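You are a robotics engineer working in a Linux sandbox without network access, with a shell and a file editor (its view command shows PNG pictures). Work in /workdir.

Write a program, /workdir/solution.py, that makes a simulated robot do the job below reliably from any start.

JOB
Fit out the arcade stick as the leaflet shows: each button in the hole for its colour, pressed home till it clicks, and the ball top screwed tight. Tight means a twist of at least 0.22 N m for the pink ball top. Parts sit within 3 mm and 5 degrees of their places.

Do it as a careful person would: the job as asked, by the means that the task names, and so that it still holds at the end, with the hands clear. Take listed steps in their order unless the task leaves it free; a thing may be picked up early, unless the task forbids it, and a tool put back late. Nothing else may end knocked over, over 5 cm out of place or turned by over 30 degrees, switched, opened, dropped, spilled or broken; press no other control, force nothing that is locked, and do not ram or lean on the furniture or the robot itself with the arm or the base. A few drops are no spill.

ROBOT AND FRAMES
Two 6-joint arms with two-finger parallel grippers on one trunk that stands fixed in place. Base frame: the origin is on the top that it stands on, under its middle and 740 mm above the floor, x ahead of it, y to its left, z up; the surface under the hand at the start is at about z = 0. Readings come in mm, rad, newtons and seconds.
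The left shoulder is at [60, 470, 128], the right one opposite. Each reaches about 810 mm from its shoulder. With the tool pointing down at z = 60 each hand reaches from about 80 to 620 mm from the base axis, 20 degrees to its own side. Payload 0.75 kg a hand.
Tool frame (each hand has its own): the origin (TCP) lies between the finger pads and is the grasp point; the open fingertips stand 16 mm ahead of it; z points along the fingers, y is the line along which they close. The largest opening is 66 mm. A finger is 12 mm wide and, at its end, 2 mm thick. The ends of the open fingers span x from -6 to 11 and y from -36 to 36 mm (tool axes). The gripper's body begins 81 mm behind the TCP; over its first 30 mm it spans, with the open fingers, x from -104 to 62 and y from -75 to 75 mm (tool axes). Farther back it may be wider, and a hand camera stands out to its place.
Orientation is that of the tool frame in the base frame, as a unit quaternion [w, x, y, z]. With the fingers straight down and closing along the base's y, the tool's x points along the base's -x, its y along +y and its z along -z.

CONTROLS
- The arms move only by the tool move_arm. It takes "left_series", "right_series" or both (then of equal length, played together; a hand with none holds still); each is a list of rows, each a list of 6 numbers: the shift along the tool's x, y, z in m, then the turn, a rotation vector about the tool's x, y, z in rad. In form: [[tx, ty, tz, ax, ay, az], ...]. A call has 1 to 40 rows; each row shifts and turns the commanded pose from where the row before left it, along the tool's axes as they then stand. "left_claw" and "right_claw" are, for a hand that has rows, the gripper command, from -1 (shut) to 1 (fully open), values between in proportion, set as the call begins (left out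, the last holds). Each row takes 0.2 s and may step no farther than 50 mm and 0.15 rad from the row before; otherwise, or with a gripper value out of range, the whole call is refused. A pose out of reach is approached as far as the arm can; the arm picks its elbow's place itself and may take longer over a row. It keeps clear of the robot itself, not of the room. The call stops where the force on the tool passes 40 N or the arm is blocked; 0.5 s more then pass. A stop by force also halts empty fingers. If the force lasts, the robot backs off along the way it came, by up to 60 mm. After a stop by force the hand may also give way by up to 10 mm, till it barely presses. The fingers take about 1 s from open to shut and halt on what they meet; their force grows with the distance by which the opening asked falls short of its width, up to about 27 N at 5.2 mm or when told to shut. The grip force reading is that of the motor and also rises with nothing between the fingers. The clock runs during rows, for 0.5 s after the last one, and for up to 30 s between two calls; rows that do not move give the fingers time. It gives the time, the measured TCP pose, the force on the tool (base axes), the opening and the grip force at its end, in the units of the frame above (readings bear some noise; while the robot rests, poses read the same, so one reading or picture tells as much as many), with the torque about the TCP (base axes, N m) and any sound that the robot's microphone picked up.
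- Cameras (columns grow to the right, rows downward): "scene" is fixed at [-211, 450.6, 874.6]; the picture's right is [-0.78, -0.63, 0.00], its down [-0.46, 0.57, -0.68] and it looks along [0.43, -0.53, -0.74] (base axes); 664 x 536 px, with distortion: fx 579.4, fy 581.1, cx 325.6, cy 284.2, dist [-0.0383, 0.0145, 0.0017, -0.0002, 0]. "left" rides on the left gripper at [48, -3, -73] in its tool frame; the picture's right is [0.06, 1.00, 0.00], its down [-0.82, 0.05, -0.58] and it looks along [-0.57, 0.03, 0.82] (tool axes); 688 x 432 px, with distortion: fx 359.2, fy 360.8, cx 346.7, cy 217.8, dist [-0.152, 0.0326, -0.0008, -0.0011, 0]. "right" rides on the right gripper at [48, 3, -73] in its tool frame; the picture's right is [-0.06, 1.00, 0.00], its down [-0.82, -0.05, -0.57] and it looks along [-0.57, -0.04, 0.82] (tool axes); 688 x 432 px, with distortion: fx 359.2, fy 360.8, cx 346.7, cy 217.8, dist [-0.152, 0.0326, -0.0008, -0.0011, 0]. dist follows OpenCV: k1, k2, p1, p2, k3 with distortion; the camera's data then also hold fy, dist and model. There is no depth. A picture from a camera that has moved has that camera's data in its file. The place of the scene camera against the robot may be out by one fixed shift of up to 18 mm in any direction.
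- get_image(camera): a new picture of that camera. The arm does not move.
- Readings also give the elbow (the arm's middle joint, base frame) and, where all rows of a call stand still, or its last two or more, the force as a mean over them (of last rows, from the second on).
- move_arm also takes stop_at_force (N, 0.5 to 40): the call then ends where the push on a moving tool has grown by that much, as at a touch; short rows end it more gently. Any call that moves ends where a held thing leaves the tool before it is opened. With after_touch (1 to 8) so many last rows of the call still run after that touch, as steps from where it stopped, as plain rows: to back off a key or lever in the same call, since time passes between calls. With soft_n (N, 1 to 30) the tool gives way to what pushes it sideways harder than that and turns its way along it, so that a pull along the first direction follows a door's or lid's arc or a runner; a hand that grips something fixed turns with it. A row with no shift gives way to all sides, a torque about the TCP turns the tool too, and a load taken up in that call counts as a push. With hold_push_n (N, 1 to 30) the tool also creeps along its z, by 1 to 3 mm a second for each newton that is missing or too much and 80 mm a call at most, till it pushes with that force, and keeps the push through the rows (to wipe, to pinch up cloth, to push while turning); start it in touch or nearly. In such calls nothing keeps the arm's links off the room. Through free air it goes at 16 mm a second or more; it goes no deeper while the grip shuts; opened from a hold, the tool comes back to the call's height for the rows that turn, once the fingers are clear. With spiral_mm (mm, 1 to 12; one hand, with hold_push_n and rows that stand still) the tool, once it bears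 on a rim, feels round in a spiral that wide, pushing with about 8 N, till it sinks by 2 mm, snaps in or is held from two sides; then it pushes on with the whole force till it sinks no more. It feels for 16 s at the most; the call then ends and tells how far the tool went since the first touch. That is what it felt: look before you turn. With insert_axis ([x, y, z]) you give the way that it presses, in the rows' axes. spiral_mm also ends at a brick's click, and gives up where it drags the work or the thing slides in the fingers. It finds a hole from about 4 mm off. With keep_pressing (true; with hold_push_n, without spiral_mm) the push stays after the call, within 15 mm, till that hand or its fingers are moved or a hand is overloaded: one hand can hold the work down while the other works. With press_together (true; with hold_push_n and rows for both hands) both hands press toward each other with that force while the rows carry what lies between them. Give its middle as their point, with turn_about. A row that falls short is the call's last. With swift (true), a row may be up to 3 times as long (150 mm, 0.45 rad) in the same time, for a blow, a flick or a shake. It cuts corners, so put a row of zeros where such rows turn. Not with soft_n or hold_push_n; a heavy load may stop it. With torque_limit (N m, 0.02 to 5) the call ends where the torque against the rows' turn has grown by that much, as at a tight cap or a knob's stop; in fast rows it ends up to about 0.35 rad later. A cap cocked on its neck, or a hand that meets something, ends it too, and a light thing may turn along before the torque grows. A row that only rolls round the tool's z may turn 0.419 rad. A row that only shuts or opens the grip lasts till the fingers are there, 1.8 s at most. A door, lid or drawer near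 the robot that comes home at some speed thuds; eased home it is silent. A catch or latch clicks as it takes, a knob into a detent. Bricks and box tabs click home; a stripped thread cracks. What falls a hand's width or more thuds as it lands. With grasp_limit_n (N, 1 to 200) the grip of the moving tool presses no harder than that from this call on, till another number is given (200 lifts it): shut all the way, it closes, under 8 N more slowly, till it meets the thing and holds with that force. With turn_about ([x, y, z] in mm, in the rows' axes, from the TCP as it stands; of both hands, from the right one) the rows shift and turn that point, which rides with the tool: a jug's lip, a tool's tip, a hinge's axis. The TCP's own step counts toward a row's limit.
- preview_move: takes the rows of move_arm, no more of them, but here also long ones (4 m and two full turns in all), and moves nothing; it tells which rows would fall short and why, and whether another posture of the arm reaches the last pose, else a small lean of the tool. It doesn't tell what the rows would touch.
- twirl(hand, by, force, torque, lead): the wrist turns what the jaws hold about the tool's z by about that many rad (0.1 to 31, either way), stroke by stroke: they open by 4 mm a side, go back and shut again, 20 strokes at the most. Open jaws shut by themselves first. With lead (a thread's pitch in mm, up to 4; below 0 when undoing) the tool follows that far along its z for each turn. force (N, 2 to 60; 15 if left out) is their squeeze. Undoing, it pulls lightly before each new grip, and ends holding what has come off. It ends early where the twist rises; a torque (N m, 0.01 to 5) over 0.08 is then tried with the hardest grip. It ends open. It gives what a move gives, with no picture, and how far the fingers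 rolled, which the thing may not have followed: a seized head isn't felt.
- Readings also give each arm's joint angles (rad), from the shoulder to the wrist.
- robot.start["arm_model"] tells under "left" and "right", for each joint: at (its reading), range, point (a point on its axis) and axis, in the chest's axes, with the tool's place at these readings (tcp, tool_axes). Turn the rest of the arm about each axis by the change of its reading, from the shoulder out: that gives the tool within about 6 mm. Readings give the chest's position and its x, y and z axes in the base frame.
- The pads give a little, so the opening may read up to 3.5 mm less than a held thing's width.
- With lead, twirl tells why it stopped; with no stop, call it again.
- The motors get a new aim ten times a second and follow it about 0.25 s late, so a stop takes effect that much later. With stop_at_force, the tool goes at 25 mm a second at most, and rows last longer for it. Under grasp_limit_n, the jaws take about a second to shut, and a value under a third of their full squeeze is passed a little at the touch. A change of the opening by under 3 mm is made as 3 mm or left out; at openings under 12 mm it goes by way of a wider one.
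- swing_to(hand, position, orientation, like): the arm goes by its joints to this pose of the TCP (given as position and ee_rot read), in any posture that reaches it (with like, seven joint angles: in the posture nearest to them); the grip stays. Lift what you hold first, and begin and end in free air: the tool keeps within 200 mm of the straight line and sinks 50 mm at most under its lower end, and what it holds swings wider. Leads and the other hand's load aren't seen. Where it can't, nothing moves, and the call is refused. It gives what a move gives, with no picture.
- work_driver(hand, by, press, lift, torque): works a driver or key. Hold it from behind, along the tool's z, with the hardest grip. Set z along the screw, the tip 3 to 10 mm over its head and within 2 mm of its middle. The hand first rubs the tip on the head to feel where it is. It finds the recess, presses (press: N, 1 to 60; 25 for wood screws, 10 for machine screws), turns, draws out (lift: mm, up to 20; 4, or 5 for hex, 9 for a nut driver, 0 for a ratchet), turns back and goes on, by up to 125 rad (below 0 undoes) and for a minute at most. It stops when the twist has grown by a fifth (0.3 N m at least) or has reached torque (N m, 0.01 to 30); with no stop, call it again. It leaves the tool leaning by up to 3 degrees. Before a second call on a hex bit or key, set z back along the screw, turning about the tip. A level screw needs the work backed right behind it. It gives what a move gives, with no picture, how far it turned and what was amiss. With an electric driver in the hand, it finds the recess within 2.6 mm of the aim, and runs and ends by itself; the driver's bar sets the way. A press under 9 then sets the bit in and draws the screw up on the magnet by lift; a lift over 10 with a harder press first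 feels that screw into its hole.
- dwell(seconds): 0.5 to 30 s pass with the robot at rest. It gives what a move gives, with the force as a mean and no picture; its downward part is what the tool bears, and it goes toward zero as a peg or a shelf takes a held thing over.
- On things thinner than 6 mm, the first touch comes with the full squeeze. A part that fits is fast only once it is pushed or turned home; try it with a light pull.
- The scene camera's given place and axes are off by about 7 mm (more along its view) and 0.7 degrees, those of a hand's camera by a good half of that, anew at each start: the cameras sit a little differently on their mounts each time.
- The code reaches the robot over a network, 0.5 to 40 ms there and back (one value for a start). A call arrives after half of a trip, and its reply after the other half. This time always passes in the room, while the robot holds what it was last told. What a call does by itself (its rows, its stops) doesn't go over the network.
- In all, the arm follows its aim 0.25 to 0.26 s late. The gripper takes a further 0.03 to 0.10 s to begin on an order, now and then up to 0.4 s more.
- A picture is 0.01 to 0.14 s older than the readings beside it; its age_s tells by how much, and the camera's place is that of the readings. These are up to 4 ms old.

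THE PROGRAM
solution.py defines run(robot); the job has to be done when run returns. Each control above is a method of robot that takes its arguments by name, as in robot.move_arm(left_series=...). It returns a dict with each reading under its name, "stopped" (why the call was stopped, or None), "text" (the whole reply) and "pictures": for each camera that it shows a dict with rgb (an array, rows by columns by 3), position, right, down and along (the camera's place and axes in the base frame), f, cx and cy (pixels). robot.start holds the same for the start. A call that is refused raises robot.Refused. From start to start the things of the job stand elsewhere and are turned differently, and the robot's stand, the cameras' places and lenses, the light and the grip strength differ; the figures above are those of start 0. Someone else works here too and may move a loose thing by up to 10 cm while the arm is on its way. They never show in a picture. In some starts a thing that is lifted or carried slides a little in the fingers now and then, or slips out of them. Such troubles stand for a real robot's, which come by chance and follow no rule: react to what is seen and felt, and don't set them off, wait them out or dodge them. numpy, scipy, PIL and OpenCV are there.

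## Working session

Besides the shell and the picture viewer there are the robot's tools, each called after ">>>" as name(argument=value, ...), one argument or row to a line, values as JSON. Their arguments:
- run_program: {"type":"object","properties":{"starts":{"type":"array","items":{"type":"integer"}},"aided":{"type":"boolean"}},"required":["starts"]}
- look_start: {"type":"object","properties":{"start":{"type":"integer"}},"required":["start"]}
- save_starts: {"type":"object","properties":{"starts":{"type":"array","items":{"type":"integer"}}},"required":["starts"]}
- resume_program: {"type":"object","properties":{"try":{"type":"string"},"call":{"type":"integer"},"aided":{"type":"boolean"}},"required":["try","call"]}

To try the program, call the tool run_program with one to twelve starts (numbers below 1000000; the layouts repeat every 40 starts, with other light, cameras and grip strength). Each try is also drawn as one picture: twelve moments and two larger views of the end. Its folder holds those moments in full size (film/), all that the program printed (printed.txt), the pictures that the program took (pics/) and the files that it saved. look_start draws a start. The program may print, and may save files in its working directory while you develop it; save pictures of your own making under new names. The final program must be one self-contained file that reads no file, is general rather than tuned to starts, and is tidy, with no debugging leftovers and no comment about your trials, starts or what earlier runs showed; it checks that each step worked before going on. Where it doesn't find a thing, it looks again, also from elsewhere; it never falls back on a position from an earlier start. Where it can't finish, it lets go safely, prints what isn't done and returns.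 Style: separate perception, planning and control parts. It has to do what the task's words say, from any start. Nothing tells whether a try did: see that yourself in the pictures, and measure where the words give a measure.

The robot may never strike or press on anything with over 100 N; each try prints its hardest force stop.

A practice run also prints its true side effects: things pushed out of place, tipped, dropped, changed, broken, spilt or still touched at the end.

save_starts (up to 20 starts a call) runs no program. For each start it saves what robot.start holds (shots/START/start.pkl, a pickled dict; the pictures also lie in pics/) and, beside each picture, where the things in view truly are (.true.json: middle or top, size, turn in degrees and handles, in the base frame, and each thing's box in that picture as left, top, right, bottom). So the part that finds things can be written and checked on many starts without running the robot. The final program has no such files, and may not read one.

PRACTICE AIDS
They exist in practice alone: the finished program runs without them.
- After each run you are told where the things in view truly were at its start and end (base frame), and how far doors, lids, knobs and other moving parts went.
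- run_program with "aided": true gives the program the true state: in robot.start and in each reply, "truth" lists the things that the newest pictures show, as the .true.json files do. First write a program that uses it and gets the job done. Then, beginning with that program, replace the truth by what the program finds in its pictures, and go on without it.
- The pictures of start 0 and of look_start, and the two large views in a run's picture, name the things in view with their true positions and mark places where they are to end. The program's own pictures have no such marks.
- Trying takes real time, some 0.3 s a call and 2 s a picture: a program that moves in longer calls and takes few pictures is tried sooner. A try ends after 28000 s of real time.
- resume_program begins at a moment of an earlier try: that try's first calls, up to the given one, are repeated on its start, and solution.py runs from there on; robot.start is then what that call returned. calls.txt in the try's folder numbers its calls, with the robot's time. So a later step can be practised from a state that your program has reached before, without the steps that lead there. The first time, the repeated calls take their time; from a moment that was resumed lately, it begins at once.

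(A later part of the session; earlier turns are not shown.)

```bash
cd /workdir && cat dev/src/a_base.py dev/src/b_kit.py dev/src/c_vision.py
```

```text
"""Fit out the arcade stick: eleven buttons, shaft sleeve, dust washer and ball top.

Lengths are in mm and angles in rad. A pose is a 4 x 4 matrix.
The file has six parts: the kit, geometry, perception, planning, control, and the job that strings them together.
"""
import re
from dataclasses import dataclass
from functools import cached_property

import cv2
import numpy as np
from scipy.ndimage import map_coordinates
from scipy.spatial.transform import Rotation

HANDS = ("left", "right")
UP = np.array([0.0, 0.0, 1.0])
FULL_OPENING = 66.0
TABLE_MIDDLE = np.array([280.0, 0.0, 0.0])  # of the space in front of the robot, where searches begin


#KIT


# =====================================================================================
# Geometry
# =====================================================================================


def rot(vector):
    return cv2.Rodrigues(np.asarray(vector, float))[0]


def rotvec(matrix):
    return Rotation.from_matrix(matrix[:3, :3]).as_rotvec()


def pose(rotation=None, place=(0, 0, 0)):
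    T = np.eye(4)
    if rotation is not None:
        T[:3, :3] = rotation
    T[:3, 3] = place
    return T


def inverse(T):
    return pose(T[:3, :3].T, -T[:3, :3].T @ T[:3, 3])


def carry(T, points):
    return np.asarray(points, float) @ T[:3, :3].T + T[:3, 3]


def small_pose(x):
    """The pose for a shift x[:3] and a turn x[3:]."""
    return pose(rot(x[3:]), x[:3])


def six(T):
    """The inverse of small_pose."""
    return np.r_[T[:3, 3], rotvec(T)]


def shifted(T, by):
    return pose(T[:3, :3], T[:3, 3] + by)


def norm(v):
    return float(np.linalg.norm(v))


def unit(v):
    v = np.asarray(v, float)
    return v / np.maximum(np.linalg.norm(v, axis=-1, keepdims=True), 1e-12)


def turn_onto(a, b):
    """The smallest rotation that takes direction a to direction b."""
    axis = np.cross(a, b)
    if norm(axis) < 1e-9:
        axis = np.cross(a, [0.6, 0.8, 0.0])
    return rot(unit(axis) * angle_between(a, b))


def angle_between(a, b):
    return float(np.arctan2(norm(np.cross(a, b)), np.dot(a, b)))


def wrap(angle):
    return (angle + np.pi) % (2 * np.pi) - np.pi


def circle(count):
    a = np.linspace(0, 2 * np.pi, count, endpoint=False)
    return np.c_[np.cos(a), np.sin(a), np.zeros(count)]


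def bearing(yaw):
    return np.array([np.cos(yaw), np.sin(yaw), 0.0])


def pointing_down(yaw, lean=0.0):
    """Tool axes: fingers down, the camera facing yaw, the fingertips leaning that way."""
    return rot([0, 0, yaw]) @ rot([0, -lean, 0]) @ np.diag([-1.0, 1.0, -1.0])


class Chain:
    """Kinematics of one arm, in the six joints that move."""

    def __init__(self, model, chest):
        self.used = [j for j, axis in enumerate(model["axis"]) if any(axis)]
        self.home = np.array(model["at"])[self.used]
        self.limits = np.array(model["range"])[self.used]
        self.axes = unit(np.array(model["axis"])[self.used])
        self.points = np.array(model["point"])[self.used] + chest
        axes = Rotation.from_matrix(np.array(model["tool_axes"]).T).as_matrix()
        self.tool = pose(axes, np.array(model["tcp"]) + chest)
        self.shoulder = self.points[1]
        self.sense = np.sign(self.axes[0, 2])  # the two arms are mirror images
        self.span = norm(self.points[2] - self.points[1]) + norm(self.points[4] - self.points[2])
        self.hand_length = norm(self.tool[:3, 3] - self.points[4])

    def frames(self, q):
        T, frames = np.eye(4), []
        for axis, point, change in zip(self.axes, self.points, q - self.home):
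            R = rot(axis * change)
            T = T @ pose(R, point - R @ point)
            frames.append(T)
        return frames

    def forward(self, q):
        return self.frames(q)[-1] @ self.tool

    def jacobian(self, q):
        frames = self.frames(q)
        tcp = (frames[-1] @ self.tool)[:3, 3]
        axes = np.array([T[:3, :3] @ a for T, a in zip(frames, self.axes)])
        points = np.array([carry(T, p) for T, p in zip(frames, self.points)])
        return np.vstack([np.cross(axes, tcp - points).T, axes.T])

    def solve(self, target, seed):
        """Joint angles near seed that give the target pose, or come nearest to it."""
        q = np.array(seed, float)
        scale = np.array([1, 1, 1, 200, 200, 200.0])
        for _ in range(60):
            T = self.forward(q)
            error = scale * np.r_[target[:3, 3] - T[:3, 3], rotvec(target[:3, :3] @ T[:3, :3].T)]
            if norm(error) < 0.003:
                break
            J = self.jacobian(q) * scale[:, None]
            step = np.linalg.solve(J.T @ J + np.eye(6) * (1 + norm(error)), J.T @ error)
            q += step * min(1.0, 0.3 / np.abs(step).max())
        return q

    def wrist(self, T):
        return T[:3, 3] - self.hand_length * T[:3, 2]

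    def stretch(self, T):
        """The share of its full length that the arm needs for tool pose T."""
        return norm(self.wrist(T) - self.shoulder) / self.span

    def posture(self, T):
        """Joint angles with the elbow up that come near to a tool pose that points downward."""
        yaw = self.outward(self.wrist(T))
        roll = wrap(yaw - np.arctan2(T[1, 1], T[0, 1]) + np.pi / 2)
        return np.array([yaw * self.sense, 0.0, 1.7, 0.0, 1.45, roll * self.sense])

    def outward(self, point):
        """The yaw from the shoulder to a point."""
        return float(np.arctan2(point[1] - self.shoulder[1], point[0] - self.shoulder[0]))


# =====================================================================================
# The kit
# =====================================================================================

# The case's frame lies in the middle of its panel: x from the lever to the buttons, y to the back.
PANEL_HEIGHT = 54.0
PANEL_HALF = np.array([129.0, 95.0])
CASE_HALF = np.array([140.0, 96.0])
HOLES = np.array([[25, 66, 11.85], [62, 66, 11.85], [99, 66, 11.85],
                  [-12, -4, 14.85], [25, 9, 14.85], [62, 9, 14.85], [99, 2, 14.85],
                  [-12, -44, 14.85], [25, -31, 14.85], [62, -31, 14.85], [99, -38, 14.85]])
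HOLE_PLACES = HOLES * [1, 1, 0]
SHAFT = np.array([-85.0, -8.0, 0.0])
RING_RADIUS = 37.3
STRIPES = (-68.5, -75.4, -81.8)
TRAY_HEIGHT = 4.0
PEG_HEIGHT = 16.0  # the washer waits on a peg
BUTTON_DEPTH = 20.0  # of a seated button's foot under the panel


@dataclass(eq=False)
class Shape:
    """A turned part. Its frame lies in the middle of its foot, with z along its axis."""
    profile: np.ndarray  # radius and height, from the foot's middle round to the top's middle
    rim: float  # the height of the widest circle that shows from above
    grip: tuple = ()  # the height at which it is gripped, and x and z of that point in the tool frame
    marks: tuple = ()  # radius and height of circles on top that are dark within
    dome: float = np.inf  # above this height its outline does not show clearly

    @property
    def radius(self):
        return self.profile[:, 0].max()

    @property
    def height(self):
        return self.profile[-1, 1]


def button_shape(body, flange, plunger):
    profile = [(0, 0), (body - 1, 0), (body, 1.8), (body, 22), (flange, 22), (flange, 22.1), (flange - 1.5, 23.5),
               (plunger, 23.5), (plunger, 25.8), (0.75 * plunger, 27.2), (0, 28)]
    return Shape(np.array(profile), 22.0, (21.5, 3.0, 10.0), ((plunger + 0.7, 23.5),), 23.7)


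def ball_shape(radius, middle):
    latitude = np.linspace(-np.arcsin(middle / radius), np.pi / 2, 14)
    outline = np.c_[radius * np.cos(latitude), middle + radius * np.sin(latitude)]
    return Shape(np.vstack([(0, 0), outline]), middle, (middle, 0.0, 7.0))


LARGE_BUTTON = button_shape(14.8, 16.7, 12.35)
SMALL_BUTTON = button_shape(11.75, 13.65, 9.25)
SLEEVE = Shape(np.array([(0, 0), (6.4, 0), (6.4, 25), (0, 25)]), 25.0, (18.0, 3.0, 9.0), ((4.6, 25.0),))
WASHER = Shape(np.array([(0, 0), (17, 0), (19, 2), (0, 2.0)]), 2.0, (1.0, 3.3, 13.0), ((7.0, 2.0),))
BALL = ball_shape(17.55, 15.5)
BARE_SHAFT = Shape(np.array([(0, 0), (4.5, 0), (4.5, 24), (3, 25), (3, 35), (0, 35.0)]), 24.0)


@dataclass(eq=False)
class Kind:
    name: str
    shape: Shape
    hue: tuple  # the ranges of its colour: hue in degrees, saturation and brightness from 0 to 1
    saturation: tuple = (0.2, 1.0)
    brightness: tuple = (0.15, 1.0)
    share: float = 0.48  # at least this share of its picture has that colour
    outline: float = 0.72  # at least this share of its outline shows
    glares: bool = False  # it has a flat top that a lamp can turn white


RED = Kind("red button", LARGE_BUTTON, (-14, 16))
YELLOW = Kind("yellow button", LARGE_BUTTON, (36, 75), (0.15, 1.0))
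GREEN = Kind("green button", LARGE_BUTTON, (105, 160), (0.25, 1.0))
BLUE = Kind("blue button", LARGE_BUTTON, (205, 235), (0.3, 1.0))
WHITE = Kind("small white button", SMALL_BUTTON, (0, 360), (0.0, 0.22), (0.4, 1.0), share=0.65, outline=0.62)
ORANGE = Kind("small orange button", SMALL_BUTTON, (5, 42), (0.25, 1.0))
SHAFT_SLEEVE = Kind("shaft sleeve", SLEEVE, (0, 360), (0.0, 1.0), (0.0, 0.25), share=0.25)
DUST_WASHER = Kind("dust washer", WASHER, (-100, -10), (0.05, 1.0), share=0.4, outline=0.8, glares=True)
BALL_TOP = Kind("ball top", BALL, (-60, -12), (0.15, 1.0), share=0.35)
KINDS = (RED, YELLOW, GREEN, BLUE, WHITE, ORANGE, SHAFT_SLEEVE, DUST_WASHER, BALL_TOP)

# The leaflet's steps in their order: each part with its hole, or None for the shaft.
LEAFLET = ((WHITE, 0), (ORANGE, 1), (WHITE, 2), (RED, 3), (YELLOW, 4), (GREEN, 5), (BLUE, 6), (YELLOW, 7), (BLUE, 8),
           (RED, 9), (GREEN, 10), (SHAFT_SLEEVE, None), (DUST_WASHER, None), (BALL_TOP, None))


def beside_holes(points):
    """How far points in the case's frame lie from the rim of the nearest hole."""
    return (np.linalg.norm(points[..., None, :2] - HOLES[:, :2], axis=-1) - HOLES[:, 2]).min(axis=-1)


def entry_of(hole):
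    """Where a part's foot enters its hole or goes onto the shaft, in the case's frame."""
    return SHAFT + BARE_SHAFT.height * UP if hole is None else HOLE_PLACES[hole]


def seat_of(kind, hole):
    """Where a part's foot ends, in the case's frame."""
    if hole is None:
        return SHAFT + SLEEVE.height * (kind is BALL_TOP) * UP
    return HOLE_PLACES[hole] - BUTTON_DEPTH * UP
# =====================================================================================
# Perception
# =====================================================================================

# Where each hand's camera is meant to sit on its tool.
MOUNT = {"left": pose(rot(np.radians([-28.05, -26.42, 83.62])), [47.62, -2.88, -72.27]),
         "right": pose(rot(np.radians([-26.88, -28.51, 90.21])), [47.73, 2.89, -72.64])}

# Corners of a finger's outline in the tool frame, y from its inner face.
FINGER_FAR_ROOT = np.array([-27.36, 7.11, -54.5])
FINGER_FAR_TIP = np.array([-1.55, -0.10, 16.15])
FINGER_NEAR_TIP = np.array([8.10, -0.07, 16.05])
FINGER_OUTER_TIP = np.array([8.06, 2.50, 16.05])
FINGER_OUTER_ROOT = np.array([19.67, 26.05, -40.2])


class Picture:
    """One camera picture with its lens model. The tint is the colour that grey has in it."""

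    def __init__(self, data, tint=np.ones(3)):
        self.rgb = np.minimum(data["rgb"] * (tint.max() / tint), 255)
        self.height, self.width = self.rgb.shape[:2]
        self.focal = np.array([data["f"], data.get("fy", data["f"])], float)
        self.centre = np.array([data["cx"], data["cy"]], float)
        self.dist = np.array(data.get("dist", np.zeros(5)), float)
        axes = np.array([data["right"], data["down"], data["along"]]).T
        self.read_pose = pose(Rotation.from_matrix(axes).as_matrix(), data["position"])
        self.smooth = cv2.GaussianBlur(self.rgb.astype(np.float32), (0, 0), 0.7)
        self.grey = self.smooth.mean(axis=2)
        self.blueness = self.smooth[..., 2] - self.smooth[..., :2].mean(axis=2)

    @cached_property
    def edge_field(self):
        """Per pixel a complex number: its angle is twice that of the edge's normal, its size at most 1."""
        tone = cv2.GaussianBlur(np.sqrt(self.smooth + 4), (0, 0), 0.9)
        slope = cv2.Sobel(tone, -1, 1, 0, scale=1 / 8) + 1j * cv2.Sobel(tone, -1, 0, 1, scale=1 / 8)
        field = (slope ** 2).mean(axis=2)
        return field / (np.abs(field) + 0.12 ** 2)

    def project(self, points):
        """Pixels of points that are given in the camera's frame."""
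        depth = np.maximum(points[..., 2], 1.0)
        x, y = points[..., 0] / depth, points[..., 1] / depth
        r = np.minimum(x * x + y * y, 2.5)
        k1, k2, p1, p2 = self.dist[:4]
        k = 1 + k1 * r + k2 * r * r
        u = x * k + 2 * p1 * x * y + p2 * (r + 2 * x * x)
        v = y * k + p1 * (r + 2 * y * y) + 2 * p2 * x * y
        return np.stack([u, v], axis=-1) * self.focal + self.centre

    def shows(self, pixels, margin=2.0):
        return ((pixels[..., 0] > margin) & (pixels[..., 0] < self.width - 1 - margin)
                & (pixels[..., 1] > margin) & (pixels[..., 1] < self.height - 1 - margin))

    def lookup(self, plane, pixels):
        """The plane's values at the nearest pixels."""
        i = np.clip(np.round(pixels), 0, [self.width - 1, self.height - 1]).astype(int)
        return plane[i[..., 1], i[..., 0]]

    def blank(self):
        return np.zeros((self.height, self.width), np.uint8)


def sample(plane, pixels):
    return map_coordinates(plane, [pixels[..., 1], pixels[..., 0]], order=1, mode="nearest")


def grown(mask, by):
    return cv2.dilate(mask.astype(np.uint8), np.ones((2 * by + 1, 2 * by + 1), np.uint8)) > 0


def scan_lines(pixels, normals, reach):
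    """Offsets, a quarter pixel apart, and the pixels at them across an outline."""
    offsets = np.arange(-reach - 2, reach + 2.01, 0.25)
    return offsets[8:-8], pixels[:, None] + normals[:, None] * offsets[None, :, None]


def step_of(values):
    return values[:, 12:-4] - values[:, 4:-12]


def ridge_of(values):
    return values[:, 8:-8] - 0.5 * (values[:, 16:] + values[:, :-16])


def peak_of(response, offsets):
    """Offset and height of each row's peak; the height is 0 where it lies at the row's end."""
    best, height = response.argmax(axis=1), response.max(axis=1)
    near = np.abs(np.arange(len(offsets))[None] - best[:, None]) <= 6
    weight = np.clip(response - 0.6 * height[:, None], 0, None) * near
    inner = (best > 0) & (best < len(offsets) - 1)
    return weight @ offsets / np.maximum(weight.sum(axis=1), 1e-9), height * inner


@dataclass
class Edges:
    """Points of a model's outline with the pixels where the picture shows them."""
    points: np.ndarray
    pixels: np.ndarray
    normals: np.ndarray
    sought: int

    @staticmethod
    def joined(some):
        return Edges(*(np.vstack([getattr(e, name) for e in some]) for name in ("points", "pixels", "normals")),
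                     sum(e.sought for e in some))

    def misfit(self, picture, to_camera):
        return ((picture.project(carry(to_camera, self.points)) - self.pixels) * self.normals).sum(axis=1)


def outline_in(picture, to_camera, points, tangents):
    """Pixels and picture normals of model points, and which of them lie in the picture."""
    seen = carry(to_camera, points)
    pixels = picture.project(seen)
    along = unit(picture.project(carry(to_camera, points + 0.01 * tangents)) - pixels)
    inside = picture.shows(pixels, 4) & (unit(seen)[:, 2] > 0.55)
    return pixels, np.c_[along[:, 1], -along[:, 0]], inside


def fit_to_edges(picture, place, find_edges, start, covariance, reaches, guess=None, noise=0.5):
    """Fit the numbers x, known as start +- covariance, so that the model at place(x) lies on its edges.

    Returns x, its covariance, the number of edge points that agree and the number looked for.
    """
    x, prior = np.array(start if guess is None else guess, float), np.linalg.inv(covariance)
    information, agreeing, sought = prior, 0, 0
    nudges = 1e-5 * np.eye(6)
    for reach in reaches:
        edges = find_edges(place(x), reach)
        if len(edges.points) < 6:
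            return np.array(start, float), covariance, 0, edges.sought
        back = inverse(place(x))
        H = np.array([six(back @ place(x + d)) for d in 1e-5 * np.eye(len(x))]).T / 1e-5
        for _ in range(4):
            T = place(x)
            misfit = edges.misfit(picture, T)
            J = np.array([edges.misfit(picture, T @ small_pose(d)) - misfit for d in nudges]).T / 1e-5 @ H
            weight = 1 / (1 + (misfit / max(0.5, reach / 4)) ** 2) / max(noise, reach / 4) ** 2
            information = prior + J.T @ (J * weight[:, None])
            x = x - np.linalg.solve(information, J.T @ (weight * misfit) + prior @ (x - start))
        agreeing, sought = int((np.abs(edges.misfit(picture, place(x))) < 1.0).sum()), edges.sought
    return x, np.linalg.inv(information), agreeing, sought


# ---- the robot's own fingers --------------------------------------------------------


def finger_outline(gap):
    """Points and tangents of the straight edges of both fingers, in the tool frame."""
    lines = ((FINGER_OUTER_TIP, FINGER_OUTER_ROOT, 18), (FINGER_FAR_TIP, FINGER_NEAR_TIP, 8),
             (FINGER_FAR_ROOT, FINGER_FAR_TIP, 18))
    points, tangents = [], []
    for side in (1, -1):
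        for a, b, count in lines:
            share = np.linspace(0.12, 0.88, count)[:, None]
            points.append((a + share * (b - a) + [0, gap / 2, 0]) * [1, side, 1])
            tangents.append(np.tile(unit(b - a) * [side, 1, side], (count, 1)))
    return np.vstack(points), np.vstack(tangents)


def finger_edges(picture, gap, to_camera, reach):
    points, tangents = finger_outline(gap)
    pixels, normals, inside = outline_in(picture, to_camera, points, tangents)
    offsets, lines = scan_lines(pixels, normals, reach)
    offset, height = peak_of(step_of(sample(picture.grey, lines)), offsets)
    ok = inside & (height > 12)
    return Edges(points[ok], (pixels + offset[:, None] * normals)[ok], normals[ok], int(inside.sum()))


def rough_mount_shift(picture, hand, gap):
    """Search widely for the shift of the camera on its mount that puts the fingers where they show."""
    points, tangents = finger_outline(gap)
    to_camera = inverse(MOUNT[hand])
    normals = outline_in(picture, to_camera, points, tangents)[1]
    across = np.arange(-10, 10.1, 0.8)
    grid = np.stack(np.meshgrid(across, across, np.arange(-16, 16.1, 2.0)), axis=-1).reshape(-1, 3)
    pixels = picture.project(carry(to_camera, points)[None] - grid[:, None])
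    shade = np.log(picture.grey + 10)
    contrast = sample(shade, pixels + 3 * normals) - sample(shade, pixels - 3 * normals)
    return MOUNT[hand][:3, :3] @ grid[np.clip(contrast, -0.6, 0.6).sum(axis=1).argmax()]


def finger_mask(picture, gap, to_camera, margin=5):
    """The pixels that the fingers and their carriages may cover."""
    mask = picture.blank()
    corners = np.array([FINGER_FAR_ROOT, FINGER_FAR_TIP, FINGER_NEAR_TIP, FINGER_OUTER_TIP, FINGER_OUTER_ROOT])
    for side in (1, -1):
        c = (corners + [0, gap / 2, 0]) * [1, side, 1]
        line = picture.project(carry(to_camera, np.vstack([np.linspace(a, b, 10) for a, b in zip(c, c[1:])])))
        edge, below = picture.width / 2 + side * picture.width, 2 * picture.height
        knuckle = line[-1, 1] - (0 if gap > 50 else 35)
        rest = [[line[-1, 0], knuckle], [edge, knuckle], [edge, below], [line[0, 0], below]]
        cv2.fillPoly(mask, [np.vstack([line, rest]).round().astype(np.int32)], 1)
    return grown(mask, margin)


def finger_tint(picture, gap, to_camera):
    """The colour that the grey fingers have in a picture."""
    inside = ~grown(~finger_mask(picture, gap, to_camera, 0), 8)
    inside[int(0.7 * picture.height):] = False
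    colours = picture.smooth[inside]
    return colours[colours.max(axis=1) < 2 * np.median(colours) + 20].mean(axis=0) + 6
```

```bash
cd /workdir && cat dev/src/d_parts.py
```

```text
# ---- the parts ----------------------------------------------------------------------


def contour(shape, eye, count=56):
    """The outline and marks of a shape as seen from eye, in the shape's frame.

    Returns points, their tangents, and which of them lie on marks.
    """
    profile, ring = shape.profile, circle(count)
    face = unit(np.diff(profile, axis=0) @ [[0, -1], [1, 0]])
    lift = face[:, 1] * (eye[2] - profile[:-1, 1]) - face[:, 0] * profile[:-1, 0]
    facing = np.outer(face[:, 0], ring @ eye) + lift[:, None] > 0
    rows = []
    for k in range(1, len(profile) - 1):
        if face[k - 1, 0] * face[k, 1] > face[k - 1, 1] * face[k, 0]:
            rows += [(profile[k, 0] * a + profile[k, 1] * UP, [a[1], -a[0], 0], False)
                     for a in ring[facing[k - 1] != facing[k]]]
    for k in np.flatnonzero(np.abs(lift) < face[:, 0] * norm(eye[:2])):
        spread, side = np.arccos(-lift[k] / (face[k, 0] * norm(eye[:2]))), profile[k + 1] - profile[k]
        stations = int(norm(side) / 2.5)
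        for a in (bearing(np.arctan2(eye[1], eye[0]) + way * spread) for way in (-1, 1)):
            for radius, height in profile[k] + (np.arange(stations)[:, None] + 0.5) / max(stations, 1) * side:
                rows.append((radius * a + height * UP, unit(side[0] * a + side[1] * UP), False))
    for radius, height in shape.marks:
        rows += [(radius * a + height * UP, [a[1], -a[0], 0], True) for a in ring[::2]]
    points, tangents, marked = (np.array(column) for column in zip(*rows))
    reach = np.arange(1.0, 45.0)
    ray = points[:, None] + unit(eye - points)[:, None] * reach[:, None]
    width = np.interp(ray[..., 2], profile[:, 1] + 1e-6 * np.arange(len(profile)), profile[:, 0], 0, 0)
    clear = (np.hypot(ray[..., 0], ray[..., 1]) > width - 0.25).all(axis=1) & (points[:, 2] < shape.dome)
    return points[clear], tangents[clear], marked[clear]


def part_edges(picture, shape, hidden, to_camera, reach, above=-1.0, count=56):
    """The shape's edges in the picture, of its points that lie higher than above."""
    points, tangents, marked = contour(shape, inverse(to_camera)[:3, 3], count)
    pixels, normals, inside = outline_in(picture, to_camera, points, tangents)
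    inside &= ~picture.lookup(hidden, pixels) & (points[:, 2] > above)
    offsets, lines = scan_lines(pixels, normals, reach)
    values = np.array([sample(picture.smooth[..., k], lines) for k in range(3)])
    steps = np.array([step_of(v) for v in values]) / np.sqrt(values.mean(axis=(0, 2)) + 4)[:, None]
    shade = steps.mean(axis=0)
    change = np.sqrt(shade ** 2 + 3 * ((steps - shade) ** 2).mean(axis=0))
    response = np.where(marked[:, None], shade, change)
    offset, height = peak_of(response * (1 - 0.35 * (offsets / reach) ** 2), offsets)
    ok = inside & (height > 0.45)
    return Edges(points[ok], (pixels + offset[:, None] * normals)[ok], normals[ok], int(inside.sum()))


def silhouette(picture, shape, to_camera, above=0.0, margin=1.5):
    """The pixels that a shape may cover, from the height above upwards."""
    rings = [circle(20) * (radius + margin) + max(height, above) * UP for radius, height in shape.profile]
    seen = carry(to_camera, np.vstack(rings))
    mask = picture.blank()
    if unit(seen)[:, 2].max() > 0.55:
        cv2.fillConvexPoly(mask, cv2.convexHull(picture.project(seen).round().astype(np.int32)), 1)
    return mask > 0


def fit_part(picture, shape, hidden, guess, spread, reaches, above=-1.0):
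    """Fit a part, guessed in the camera's frame, that may shift and tilt about its grip by the five spreads.

    Returns its pose and the share of its outline that agrees with the picture.
    """
    pivot = pose(None, shape.grip[0] * UP)

    def place(x):
        return guess @ pivot @ small_pose(np.r_[x, 0]) @ inverse(pivot)

    x, _, agreeing, sought = fit_to_edges(picture, place, lambda T, r: part_edges(picture, shape, hidden, T, r, above),
                                          np.zeros(5), np.diag(spread) ** 2, reaches)
    return place(x), agreeing / max(sought, 36)


def has_colour(kind, rgb):
    hue, saturation, brightness = cv2.cvtColor(np.float32(rgb).reshape(1, -1, 3) / 255, cv2.COLOR_RGB2HSV)[0].T
    glare = kind.glares & (saturation < 0.17) & (brightness > 0.8)
    return glare | (((hue - kind.hue[0]) % 360 <= kind.hue[1] - kind.hue[0])
                    & (saturation >= kind.saturation[0]) & (saturation <= kind.saturation[1])
                    & (brightness >= kind.brightness[0]) & (brightness <= kind.brightness[1]))


def colours_round(picture, to_camera, middles, radius):
    """The colours at eight points of a level circle round each of these points."""
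    return picture.lookup(picture.smooth, picture.project(carry(to_camera, middles[:, None] + radius * circle(8))))


def colour_shares(picture, kind, to_camera, middles):
    """The share of a circle round each of these points, on top of a part there, that has the kind's colour."""
    colours = colours_round(picture, to_camera, middles, 0.58 * kind.shape.radius)
    return has_colour(kind, colours).reshape(-1, 8).mean(axis=1)


def colour_is_right(picture, kind, hidden, to_camera):
    """Whether a part with this pose has the kind's colour.

    The washer and the ball top differ in their middles. White is common, so a white part has to be well in sight.
    """
    covered = silhouette(picture, kind.shape, to_camera, margin=-1.5)
    colours = picture.smooth[covered & ~hidden]
    if len(colours) < 30 or has_colour(kind, colours).mean() < kind.share:
        return False
    core, ring = (colours_round(picture, to_camera, kind.shape.rim * UP[None], share * kind.shape.radius)[0]
                  for share in (0.18, 0.58))
    if kind is DUST_WASHER:
        return np.median(np.linalg.norm(core - ring, axis=1)) > 35
    if kind is BALL_TOP:
        return has_colour(kind, core).mean() >= 0.5
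    if kind is WHITE:
        return has_colour(ORANGE, colours).mean() < 0.1 and len(colours) > 0.8 * covered.sum()
    return True


def facing_circles(seen, radius, count):
    """Circles that face the camera, round points in its frame."""
    ring, across = circle(count) * radius, unit(np.cross(seen, [0, 1, 0]))
    return seen[:, None] + ring[:, :1] * across[:, None] + ring[:, 1:2] * np.cross(unit(seen), across)[:, None]


def outline_scores(picture, hidden, pixels, normals):
    """How well each row of pixels, with these normals, follows the picture's edges."""
    shown = picture.shows(pixels) & ~picture.lookup(hidden, pixels)
    agreement = (picture.lookup(picture.edge_field, pixels) * (normals @ [1, -1j]) ** 2).real
    return (agreement * shown).sum(axis=1) / np.maximum(shown.sum(axis=1), 0.75 * pixels.shape[1])


def rim_scores(picture, shape, hidden, to_camera, middles):
    """How well a circle of the shape's size round each of these points follows the picture's edges."""
    seen, level = carry(to_camera, middles), shape.radius * circle(24) @ to_camera[:3, :3].T
    pixels = picture.project(facing_circles(seen, shape.radius, 24) if shape is BALL else seen[:, None] + level)
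    tangents = unit(np.roll(pixels, 1, axis=1) - np.roll(pixels, -1, axis=1))
    return outline_scores(picture, hidden, pixels, tangents[..., ::-1] * [1, -1])


def in_sight(picture, hidden, to_camera, points):
    """Those of the points that the picture shows."""
    seen = carry(to_camera, points)
    pixels = picture.project(seen)
    return points[picture.shows(pixels) & (unit(seen)[:, 2] > 0.6) & ~picture.lookup(hidden, pixels)]


@dataclass(eq=False)
class Part:
    """A loose part, with its pose in the base frame."""
    kind: Kind
    pose: np.ndarray
    quality: float = 0.0

    @property
    def foot(self):
        return self.pose[:3, 3]

    @property
    def middle(self):
        return carry(self.pose, self.kind.shape.height / 2 * UP)

    @property
    def tilt(self):
        return angle_between(self.pose[:3, 2], UP)

    @property
    def stands(self):
        return self.tilt < 0.35

    def overlaps(self, other):
        return norm((self.middle - other.middle)[:2]) < 0.7 * (self.kind.shape.radius + other.kind.shape.radius)
    def __repr__(self): return "%s %s q%.2f" % (self.kind.name, self.foot.round(1), self.quality) + ("" if self.stands else " FALLEN %d axis %s" % (np.degrees(self.tilt), self.pose[:3, 2].round(2))) #DEV


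def find_standing(picture, camera, hidden, kind, middles):
    """The parts of a kind that stand upright with the middle of their rim at about one of these places."""
    shape, to_camera, found = kind.shape, inverse(camera), []
    middles = in_sight(picture, hidden, to_camera, middles)
    if len(middles):
        middles = middles[colour_shares(picture, kind, to_camera, middles) > 0.4]
    scores = rim_scores(picture, shape, hidden, to_camera, middles) if len(middles) else np.zeros(0)
    for _ in range(5):
        if not (scores > 0.35).any():
            break
        middle = middles[scores.argmax()]
        score = scores.max() #DEV
        scores = np.where(np.linalg.norm((middles - middle)[:, :2], axis=1) < 1.5 * shape.radius, 0, scores)
        guess = to_camera @ pose(None, middle - shape.rim * UP)
        fitted, quality = fit_part(picture, shape, hidden, guess, (3, 3, 1.5, 0.01, 0.01), (4, 3, 2, 2))
        TRIED.append((kind.name, (camera @ fitted)[:3, 3], score, quality, colour_is_right(picture, kind, hidden, fitted))) #DEV
        if quality > kind.outline and colour_is_right(picture, kind, hidden, fitted):
            found.append(Part(kind, camera @ fitted, quality))
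    return found


def blob_scores(picture, kind, to_camera, middles):
    """How clearly a spot of the kind's colour and size stands out at each of these points."""
    shape, seen = kind.shape, carry(to_camera, middles)
    inside, outside = (picture.lookup(picture.smooth, picture.project(facing_circles(seen, radius, 12)))
                       for radius in (0.6 * shape.radius, np.hypot(shape.radius, shape.height / 2) + 1))
    contrast = np.linalg.norm(np.sqrt(outside) - np.sqrt(np.median(inside, axis=1))[:, None], axis=2)
    return has_colour(kind, inside).reshape(-1, 12).mean(axis=1) * np.minimum(contrast / 2.5, 1).mean(axis=1)


def ways_to_lie(picture, shape, hidden, to_camera, middles):
    """Poses, in the camera's frame, of a part with its middle at one of these close points. The likeliest are first."""
    centre, guesses = middles.mean(axis=0), []
    shifts = picture.project(carry(to_camera, middles)) - picture.project(carry(to_camera, centre))
    for tilt, count in ((0.0, 1), (0.73, 12), (1.5, 24), (2.13, 16), (2.55, 10), (np.pi, 1)):
        for yaw in 2 * np.pi * np.arange(count) / count:
            T = pose(rot(tilt * bearing(yaw)), centre) @ pose(None, -shape.height / 2 * UP)
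            points, tangents, _ = contour(shape, inverse(to_camera @ T)[:3, 3], 32)
            pixels, normals, _ = outline_in(picture, to_camera @ T, points, tangents)
            scores = outline_scores(picture, hidden, pixels + shifts[:, None], normals)
            guesses.append((scores.max(), to_camera @ shifted(T, middles[scores.argmax()] - centre)))
    return [T for _, T in sorted(guesses, key=lambda guess: -guess[0])]


def find_fallen(picture, camera, hidden, kind, middles):
    """The parts of a kind that lie in any way with their middle at about one of these places."""
    shape, to_camera, found = kind.shape, inverse(camera), []
    middles = in_sight(picture, hidden, to_camera, middles)
    scores = blob_scores(picture, kind, to_camera, middles) if len(middles) else np.zeros(0)
    for _ in range(3):
        if not (scores > 0.5).any():
            break
        score = scores.max() #DEV
        apart = np.linalg.norm(middles - middles[scores.argmax()], axis=1)
        scores = np.where(apart < 20, 0, scores)
        fits = [fit_part(picture, shape, hidden, guess, (3, 3, 3, 0.2, 0.2), (5, 3, 2, 2))
                for guess in ways_to_lie(picture, shape, hidden, to_camera, middles[apart < 9])[:8]]
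        fitted, quality = max(fits, key=lambda fit: fit[1])
        TRIED.append((kind.name, Part(kind, camera @ fitted, quality), score, [Part(kind, camera @ f, q) for f, q in fits], colour_is_right(picture, kind, hidden, fitted))) #DEV
        if quality > 0.75 and colour_is_right(picture, kind, hidden, fitted):
            found.append(Part(kind, camera @ fitted, quality))
    return found

TRIED = [] #DEV
```

```bash
cd /workdir && cat dev/src/f_bench.py dev/src/g_plan.py
```

```text
# ---- the bench ----------------------------------------------------------------------

# Parts are looked for in this part of the table: x from, x to, y to either side. The leaflet stands behind it.
WORK_AREA = (60.0, 465.0, 640.0)
ARM_BASE_RADIUS = 100.0


@dataclass
class View:
    """A picture from a hand's camera, with that arm's motor angles and opening."""
    hand: str
    q: np.ndarray
    gap: float
    picture: Picture


class Bench:
    """What is known about the case and the parts."""

    def __init__(self, chains):
        self.calibration = Calibration(chains)
        self.seated = {}  # the kind of button in each filled hole
        self.stack = []  # the kinds on the shaft
        self.loose = []
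        self.held = dict.fromkeys(HANDS)  # a part with its pose in the tool frame

    @property
    def case(self):
        return self.calibration.case()

    def on_panel(self, points):
        return (np.abs(carry(inverse(self.case), points)[..., :2]) < PANEL_HALF).all(axis=-1)

    def beside_case(self, points):
        """How far points lie outside the case's outline."""
        return (np.abs(carry(inverse(self.case), points)[..., :2]) - CASE_HALF).max(axis=-1)

    def fixtures(self):
        """The shapes and poses of the shaft and of what is on it."""
        seats = [(BARE_SHAFT, SHAFT)] + [(kind.shape, seat_of(kind, None)) for kind in self.stack]
        return [(shape, self.case @ pose(None, seat)) for shape, seat in seats]

    def buttons(self):
        """The shapes and poses of the seated buttons."""
        return [(kind.shape, self.case @ pose(None, seat_of(kind, hole))) for hole, kind in self.seated.items()]

    def holds(self, kind, hole):
        """Whether a part has been put into this hole, or onto the shaft."""
        return kind in self.stack if hole is None else hole in self.seated

    def put(self, kind, hole):
        if hole is None:
            self.stack.append(kind)
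        else:
            self.seated[hole] = kind

    def take_back(self, kind, hole):
        if hole is None:
            self.stack.remove(kind)
        else:
            del self.seated[hole]

    def parts_of(self, kind, apart_from=()):
        """The loose parts of a kind that do not stand at one of these places."""
        return [part for part in self.loose
                if part.kind is kind and all(norm((part.foot - place)[:2]) > 15 for place in apart_from)]

    def forget(self, place):
        """Forget the loose part that was thought to stand at a place."""
        self.loose = [part for part in self.loose if norm((part.foot - place)[:2]) > 12]

    def _to_camera(self, view):
        return inverse(self.calibration.camera(view.hand, view.q))

    def _finger_mask(self, view):
        return finger_mask(view.picture, view.gap, inverse(self.calibration.mount(view.hand)), 4)

    def _mask(self, view, things):
        """The pixels that the fingers, what they hold and these shapes and poses may cover."""
        mask, to_camera, held = self._finger_mask(view), self._to_camera(view), self.held[view.hand]
        if held:
            mask |= silhouette(view.picture, held.kind.shape, inverse(self.calibration.mount(view.hand)) @ held.pose)
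        for shape, T in things:
            mask |= silhouette(view.picture, shape, to_camera @ T, max(0.0, PANEL_HEIGHT - T[2, 3]))
        return mask

    def _panel_cover(self, view):
        riding = [(part.kind.shape, part.pose) for part in self.loose if part.middle[2] > PANEL_HEIGHT - 5]
        return self._mask(view, self.fixtures() + riding)

    def see_case(self, view):
        """Refine the case's place. False if it is not about where it was."""
        hidden = self._panel_cover(view)
        for slide, reaches in ((0.2, (7, 4, 2, 2)), (3.0, (16, 11, 7, 4, 2, 2))):
            self.calibration.loosen_case(slide)
            if self.calibration.see_case(view.hand, view.q, view.picture, self.seated, hidden, reaches):
                return True
        return False

    def find_case(self, view):
        """Search a picture from high up for the case. What lies on the case has moved with it."""
        before, riding = self.case, [part for part in self.loose if part.middle[2] > PANEL_HEIGHT - 5]
        if not self.calibration.find_case(view.hand, view.q, view.picture, self.seated, self._mask(view, [])):
            return False
        for part in riding:
            part.pose = self.case @ inverse(before) @ part.pose
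        return True

    def see_held(self, view, slide=2.0):
        """Measure how the part sits in the fingers, by what is above the panel. False if it does not show there."""
        held, mount = self.held[view.hand], self.calibration.mount(view.hand)
        shape, hidden, best = held.kind.shape, self._finger_mask(view), (None, 0.0)
        above = PANEL_HEIGHT + 1 - carry(self.calibration.tool(view.hand, view.q), held.foot)[2]
        guesses = [(slide, (0, 0, 0))] + [(2.0, (x, 0, z)) for x in (0, -5, 5) for z in (0, 5, -5)]
        for spread, shift in guesses:
            spreads = (spread,) * 3 + (0.08 if shape is not BALL else 0.001,) * 2
            guess = inverse(mount) @ shifted(held.pose, shift)
            fit = fit_part(view.picture, shape, hidden, guess, spreads, (9, 6, 4, 3, 2, 2), above)
            if fit[1] > best[1] + 0.05:
                best = fit
            if best[1] > 0.78:
                break
        held.quality = best[1]
        if held.quality > 0.5:
            held.pose = mount @ best[0]
        return held.quality > 0.5

    def see_fitted(self, view, kind, seat):
        """The pose, in the case's frame, of a part that is on its way into its seat. None if it is not there."""
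        shape, to_camera = kind.shape, self._to_camera(view) @ self.case
        hidden, fits = self._finger_mask(view), []
        for height in (0.5, 4, 8, 13, 18):
            guess = to_camera @ pose(None, seat + height * UP)
            tilt = 0.001 if shape is BALL else 0.005 * height
            fits.append(fit_part(view.picture, shape, hidden, guess, (0.5, 0.5, 2, tilt, tilt), (7, 4, 3, 2, 2),
                                 -seat[2] - height))
            if fits[-1][1] > 0.8:
                break
        fitted, quality = max(fits, key=lambda fit: fit[1])
        colour = 1.0 if shape is SLEEVE else colour_shares(view.picture, kind, fitted, shape.rim * UP[None])[0]
        self.last = "q %.2f colour %.2f" % (quality, colour) #DEV
        return inverse(to_camera) @ fitted if quality > 0.6 and colour > 0.3 else None

    def _places(self, view, radius, shape, height):
        """Where about the tool a part could be seen: points at a height over the table or over the panel."""
        camera = inverse(self._to_camera(view))[:3, 3]
        steps = np.arange(-radius, radius, max(1.2, camera[2] / 130))
        grid = np.stack(np.meshgrid(steps, steps, [0.0]), axis=-1).reshape(-1, 3)
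        grid[:, :2] += self.calibration.tool(view.hand, view.q)[:2, 3]
        grid = grid[(grid[:, 0] > WORK_AREA[0]) & (grid[:, 0] < WORK_AREA[1]) & (np.abs(grid[:, 1]) < WORK_AREA[2])]
        for chain in self.calibration.chains.values():
            grid = grid[np.linalg.norm((grid - chain.shoulder)[:, :2], axis=1) > ARM_BASE_RADIUS]
        low = grid[self.beside_case(grid) > shape.radius - 3]
        low[:, 2] = (PEG_HEIGHT if shape is WASHER else TRAY_HEIGHT) + height
        entry = low + (camera - low) * ((PANEL_HEIGHT - low[:, 2:]) / (camera[2] - low[:, 2:]))
        return np.vstack([low[~self.on_panel(entry)], grid[self.on_panel(grid)] + (PANEL_HEIGHT + height) * UP])

    def see_parts(self, view, radius=260.0, wanted=None):
        """Find the parts that stand within a radius of the tool, and keep them in mind.

        Parts of the wanted kind are also found where they have fallen over.
        """
        camera, hidden = inverse(self._to_camera(view)), self._mask(view, self.fixtures() + self.buttons())
        found = []
        for kind in KINDS:
            rims = self._places(view, radius, kind.shape, kind.shape.rim)
            rims = rims[beside_holes(carry(inverse(self.case), rims)) > 0]
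            found += find_standing(view.picture, camera, hidden, kind, rims)
        if wanted not in (None, DUST_WASHER, BALL_TOP):
            middles = self._places(view, radius, wanted.shape, min(wanted.shape.radius, 13))
            self.fallen = find_fallen(view.picture, camera, hidden, wanted, middles) #DEV
        kept = []
        for part in sorted(found, key=lambda part: -part.quality):
            if not any(part.overlaps(other) for other in kept):
                kept.append(part)
        self.loose = [part for part in self.loose if not any(part.overlaps(other) for other in kept)] + kept
        self.seen = kept #DEV
        return kept


# =====================================================================================
# Planning
# =====================================================================================

LEANS = np.radians([0, 10, 20, 30])
NEAREST = (138.0, 150.0, 187.0, 212.0)  # at each lean, how near to its own shoulder a hand can work
BALL_STRETCH = 0.97  # the share of its length that an arm may use to turn the ball top
FINGERTIP = np.array([3.3, 0.0, 16.0])  # the middle of the shut fingers' end, in the tool frame
MAST = [(0.0, 0.0, 48.0, 130.0), (-25.0, 0.0, 25.0, 900.0)]  # its foot and its pole: x, y, radius and top


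def opening_for(shape):
    return 2 * shape.radius + 16


def grasp_pose(shape, foot, axes):
    """The tool pose with these axes that grips a standing part."""
    height, x, z = shape.grip
    return pose(axes, foot + height * UP - axes @ [x, 0, z])


def placing_pose(held, foot, axes):
    """The tool pose, with about these axes, that holds a part upright with its foot at a point."""
    axes = turn_onto(axes @ held.pose[:3, 2], UP) @ axes
    return pose(axes, foot - axes @ held.foot)


def sinking(kind, above, depth):
    """The steps down, twists and radii of search that work a part from above its seat to a depth in it."""
    quick, slow = int(above / 2) + 1, 18 if kind is DUST_WASHER else 11
    steps = np.arange(quick + slow + 2)
    if kind is BALL_TOP:
        twists = -0.08 * steps
    else:
        twists = 0.12 * np.resize([0, 1, 2, 2, 1, 0, -1, -2, -2, -1], len(steps)) * np.minimum(1, steps[::-1] / 2)
    search = 1.5 * np.clip((steps[:-2] - quick) / 8, 0, 1) * (kind is DUST_WASHER)
    return [above / quick] * quick + [depth / slow] * slow, twists, search


def overview(place):
    """The tool pose for looking over the table about a place."""
    return pose(pointing_down(0, -0.15), [place[0], place[1], 210])


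def hand_points(opening):
    """Points on the outside of the fingers, the gripper's body and the camera, in the tool frame."""
    points = []
    for share in np.linspace(0, 1, 8):
        z, thickness = 16 - 60 * share, 2.5 + 25 * share
        for x in np.linspace(-1.5 - 22 * share, 8.1 + 12 * share, 3):
            points += [(x, side * (opening / 2 + y), z) for side in (1, -1) for y in (0, thickness)]
    points += [(x, y, -81) for x in np.linspace(-104, 62, 7) for y in np.linspace(-75, 75, 7)
               if np.hypot(x / 104, y / 75) < 1.07]
    points += [(x, y, z) for x, z in ((35, -78), (70, -58)) for y in (-22, 0, 22)]
    return np.array(points)


@dataclass
class Route:
    """A hand takes a part to its place, or else to a spot on the panel from which the other hand can."""
    part: Part
    hand: str
    lean: float
    spot: np.ndarray
    effort: float


class Planner:
    """Chooses hands, tool poses and paths from what is known about the bench."""

    def __init__(self, bench):
        self.bench, self.chains = bench, bench.calibration.chains

    # ---- room

    def _posts(self, spared):
        """The things in the way as upright cylinders: x, y, radius and top."""
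        things = self.bench.fixtures() + self.bench.buttons()
        things += [(part.kind.shape, part.pose) for part in self.bench.loose if part is not spared]
        return np.array([(*T[:2, 3], shape.radius, T[2, 3] + shape.height) for shape, T in things])

    def _room(self, points, spared=None, support=False):
        """How far the nearest of these points stays from the things; with support, the panel does not count."""
        posts = np.vstack([self._posts(spared), MAST])
        beside = np.linalg.norm(points[:, None, :2] - posts[:, :2], axis=2) - posts[:, 2]
        room = np.maximum(beside, points[:, None, 2] - posts[:, 3]).min()
        room = min(room, (WORK_AREA[1] + 0.6 * points[:, 2] - points[:, 0]).min())
        if support:
            return room
        return min(room, np.maximum(self.bench.beside_case(points), points[:, 2] - PANEL_HEIGHT).min())

    def cruising_height(self):
        """A height that clears everything on the table, wherever it may have been moved."""
        return self._posts(None)[:, 3].max() + 12

    def roll_range(self, tool, roll):
        """How far the wrist, now at roll, can turn either way with room for the hand."""
        points, ends = hand_points(opening_for(BALL)), []
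        points = points[points[:, 2] < -30]
        for step in (-0.1, 0.1):
            end = roll
            while end * step < 0.25 and self._room(carry(tool @ pose(rot((end + step - roll) * UP)), points)) > 2:
                end += step
            ends.append(end)
        return ends

    # ---- reach

    def reaches(self, hand, T):
        chain = self.chains[hand]
        if chain.stretch(T) > 0.97:
            return False
        q = self.bench.calibration.motors_for(hand, T, chain.posture(T))
        return (norm(self.bench.calibration.tool(hand, q)[:3, 3] - T[:3, 3]) < 1
                and (q > chain.limits[:, 0] + 0.1).all() and (q < chain.limits[:, 1] - 0.1).all())

    def within_reach(self, hand, T, stretch=0.975):
        """The pose, drawn towards the shoulder as far as need be."""
        chain = self.chains[hand]
        while chain.stretch(T) > stretch:
            T = shifted(T, -3 * bearing(chain.outward(T[:3, 3])))
        return T

    def distance(self, hand, place):
        return norm((place - self.chains[hand].shoulder)[:2])

    def _cramp(self, hand, place, lean, turn=0.0):
        """By how much a place lies too near to the arm's own base."""
        return max(0.0, np.interp(lean, LEANS, NEAREST) + 45 * abs(np.sin(turn)) - self.distance(hand, place))

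    def lean_needed(self, hand, shape, foot):
        """The least lean of the tool at which a hand can work at a place, or inf."""
        chain = self.chains[hand]
        for lean in LEANS:
            if chain.stretch(grasp_pose(shape, foot + 25 * UP, pointing_down(chain.outward(foot), lean))) < 0.965:
                return lean
        return np.inf

    def tool_axes(self, hand, shape, foot, lean, opening, spared=None, shunned=(), least_room=-np.inf):
        """The tool's axes for gripping or placing a part, with room for the hand and few turns of the wrist."""
        outward, points = self.chains[hand].outward(foot), hand_points(opening)
        choices = []
        for turn in np.radians(np.arange(-165, 166, 15)):
            T = grasp_pose(shape, foot, pointing_down(outward + turn, lean))
            room = self._room(carry(T, points), spared, foot[2] > PANEL_HEIGHT - 25)
            repeats = sum(abs(T[:3, 1] @ axes[:3, 1]) > 0.75 for axes in shunned)
            cost = abs(turn) + max(0.0, 10 - room) ** 2 / 25 + 4 * repeats + self._cramp(hand, foot, lean, turn)
            if room > least_room:
                choices.append((cost, T))
        for _, T in sorted(choices, key=lambda choice: choice[0]):
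            if self.reaches(hand, shifted(T, 15 * UP)):
                return T[:3, :3]
        return None

    def picking_axes(self, hand, part, least_lean, shunned):
        """The tool's axes for picking a part up. The tool leans further where there is no room for it otherwise."""
        shape = part.kind.shape
        for lean in LEANS[LEANS >= least_lean]:
            axes = self.tool_axes(hand, shape, part.foot, lean, opening_for(shape), part, shunned, -1.0)
            if axes is not None:
                return axes
        return None

    def placing_axes(self, hand, held, foot):
        """The tool's axes for putting a held part upright at a place, with the lean that it was gripped with."""
        shape, lean = held.kind.shape, LEANS[np.abs(np.sin(LEANS) + held.pose[0, 2]).argmin()]
        return self.tool_axes(hand, shape, foot, lean, 2 * shape.radius + 8)

    def turning_pose(self, hand, foot, axes):
        """The pose, with about these axes, that grips the ball top as upright as the arm's reach allows."""
        chain = self.chains[hand]
        for lean in np.radians(np.arange(16)):
            T = grasp_pose(BALL, foot, turn_onto(axes[:, 2], pointing_down(chain.outward(foot), lean)[:, 2]) @ axes)
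            if chain.stretch(T) < BALL_STRETCH:
                break
        return T

    # ---- routes

    def resting_spots(self, part):
        """The free places on the panel where a part can be set down, each with its room."""
        shape, spots = part.kind.shape, []
        posts = self._posts(part)
        for x in np.arange(-110.0, 111, 10):
            for y in np.arange(-75.0, 76, 10):
                foot = carry(self.bench.case, [x, y, 0])
                room = min(beside_holes(np.array([x, y])) - 2, (PANEL_HALF - np.abs([x, y])).min() + 6,
                           (np.linalg.norm(posts[:, :2] - foot[:2], axis=1) - posts[:, 2]).min() - 12) - shape.radius
                if room > 5:
                    spots.append((foot, room))
        return spots

    def nearest_spot(self, hand, part):
        """The resting spot that a hand reaches best."""
        def effort(spot, room):
            return self._effort(hand, min(self.lean_needed(hand, part.kind.shape, spot), LEANS[-1]), spot) + 5 / room

        return min(self.resting_spots(part), key=lambda choice: effort(*choice))[0]

    def route(self, parts, hole):
        """The best way to bring one of these parts nearer to its place, or None."""
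        return min((route for part in parts for route in self._routes(part, hole)),
                   key=lambda route: route.effort, default=None)

    def _routes(self, part, hole):
        shape, goal = part.kind.shape, carry(self.bench.case, entry_of(hole))
        doubt, spots = 25 * max(0.0, 0.88 - part.quality), self.resting_spots(part)
        at_goal = {hand: self.lean_needed(hand, shape, goal) for hand in HANDS}
        takers = [hand for hand in HANDS if shape is not BALL or at_goal[hand] == 0] or [self.nearest_hand(goal)]
        for hand in HANDS:
            at_part = self.lean_needed(hand, shape, part.foot)
            lean = max(at_part, at_goal[hand])
            if hand in takers and lean < np.inf:
                yield Route(part, hand, lean, None, self._effort(hand, lean, part.foot, goal) + doubt)
            for spot, room in spots if at_part < np.inf else ():
                lean = max(at_part, self.lean_needed(hand, shape, spot))
                onward = min(self._effort(taker, max(at_goal[taker], self.lean_needed(taker, shape, spot)), spot, goal)
                             for taker in takers)
                effort = self._effort(hand, lean, part.foot, spot) + onward + 5 / room + doubt
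                if effort < np.inf:
                    yield Route(part, hand, lean, spot, effort)

    def _effort(self, hand, lean, *places):
        farthest = max(self.distance(hand, place) for place in places)
        return 1 + (lean / 0.36) ** 2 + farthest / 2000 + self._cramp(hand, places[0], lean)

    def nearest_hand(self, place):
        return min(HANDS, key=lambda hand: self.distance(hand, place))

    def viewpoints(self, near):
        """Hands and tool poses from which to search the table, those that show a point first."""
        views = [(hand, overview([x, side * y])) for hand, side in zip(HANDS, (1, -1))
                 for x in (170, 300, 400) for y in (70, 260, 400, 530)]
        return sorted((view for view in views if self.reaches(*view)),
                      key=lambda view: norm((view[1][:3, 3] - near)[:2]))
```

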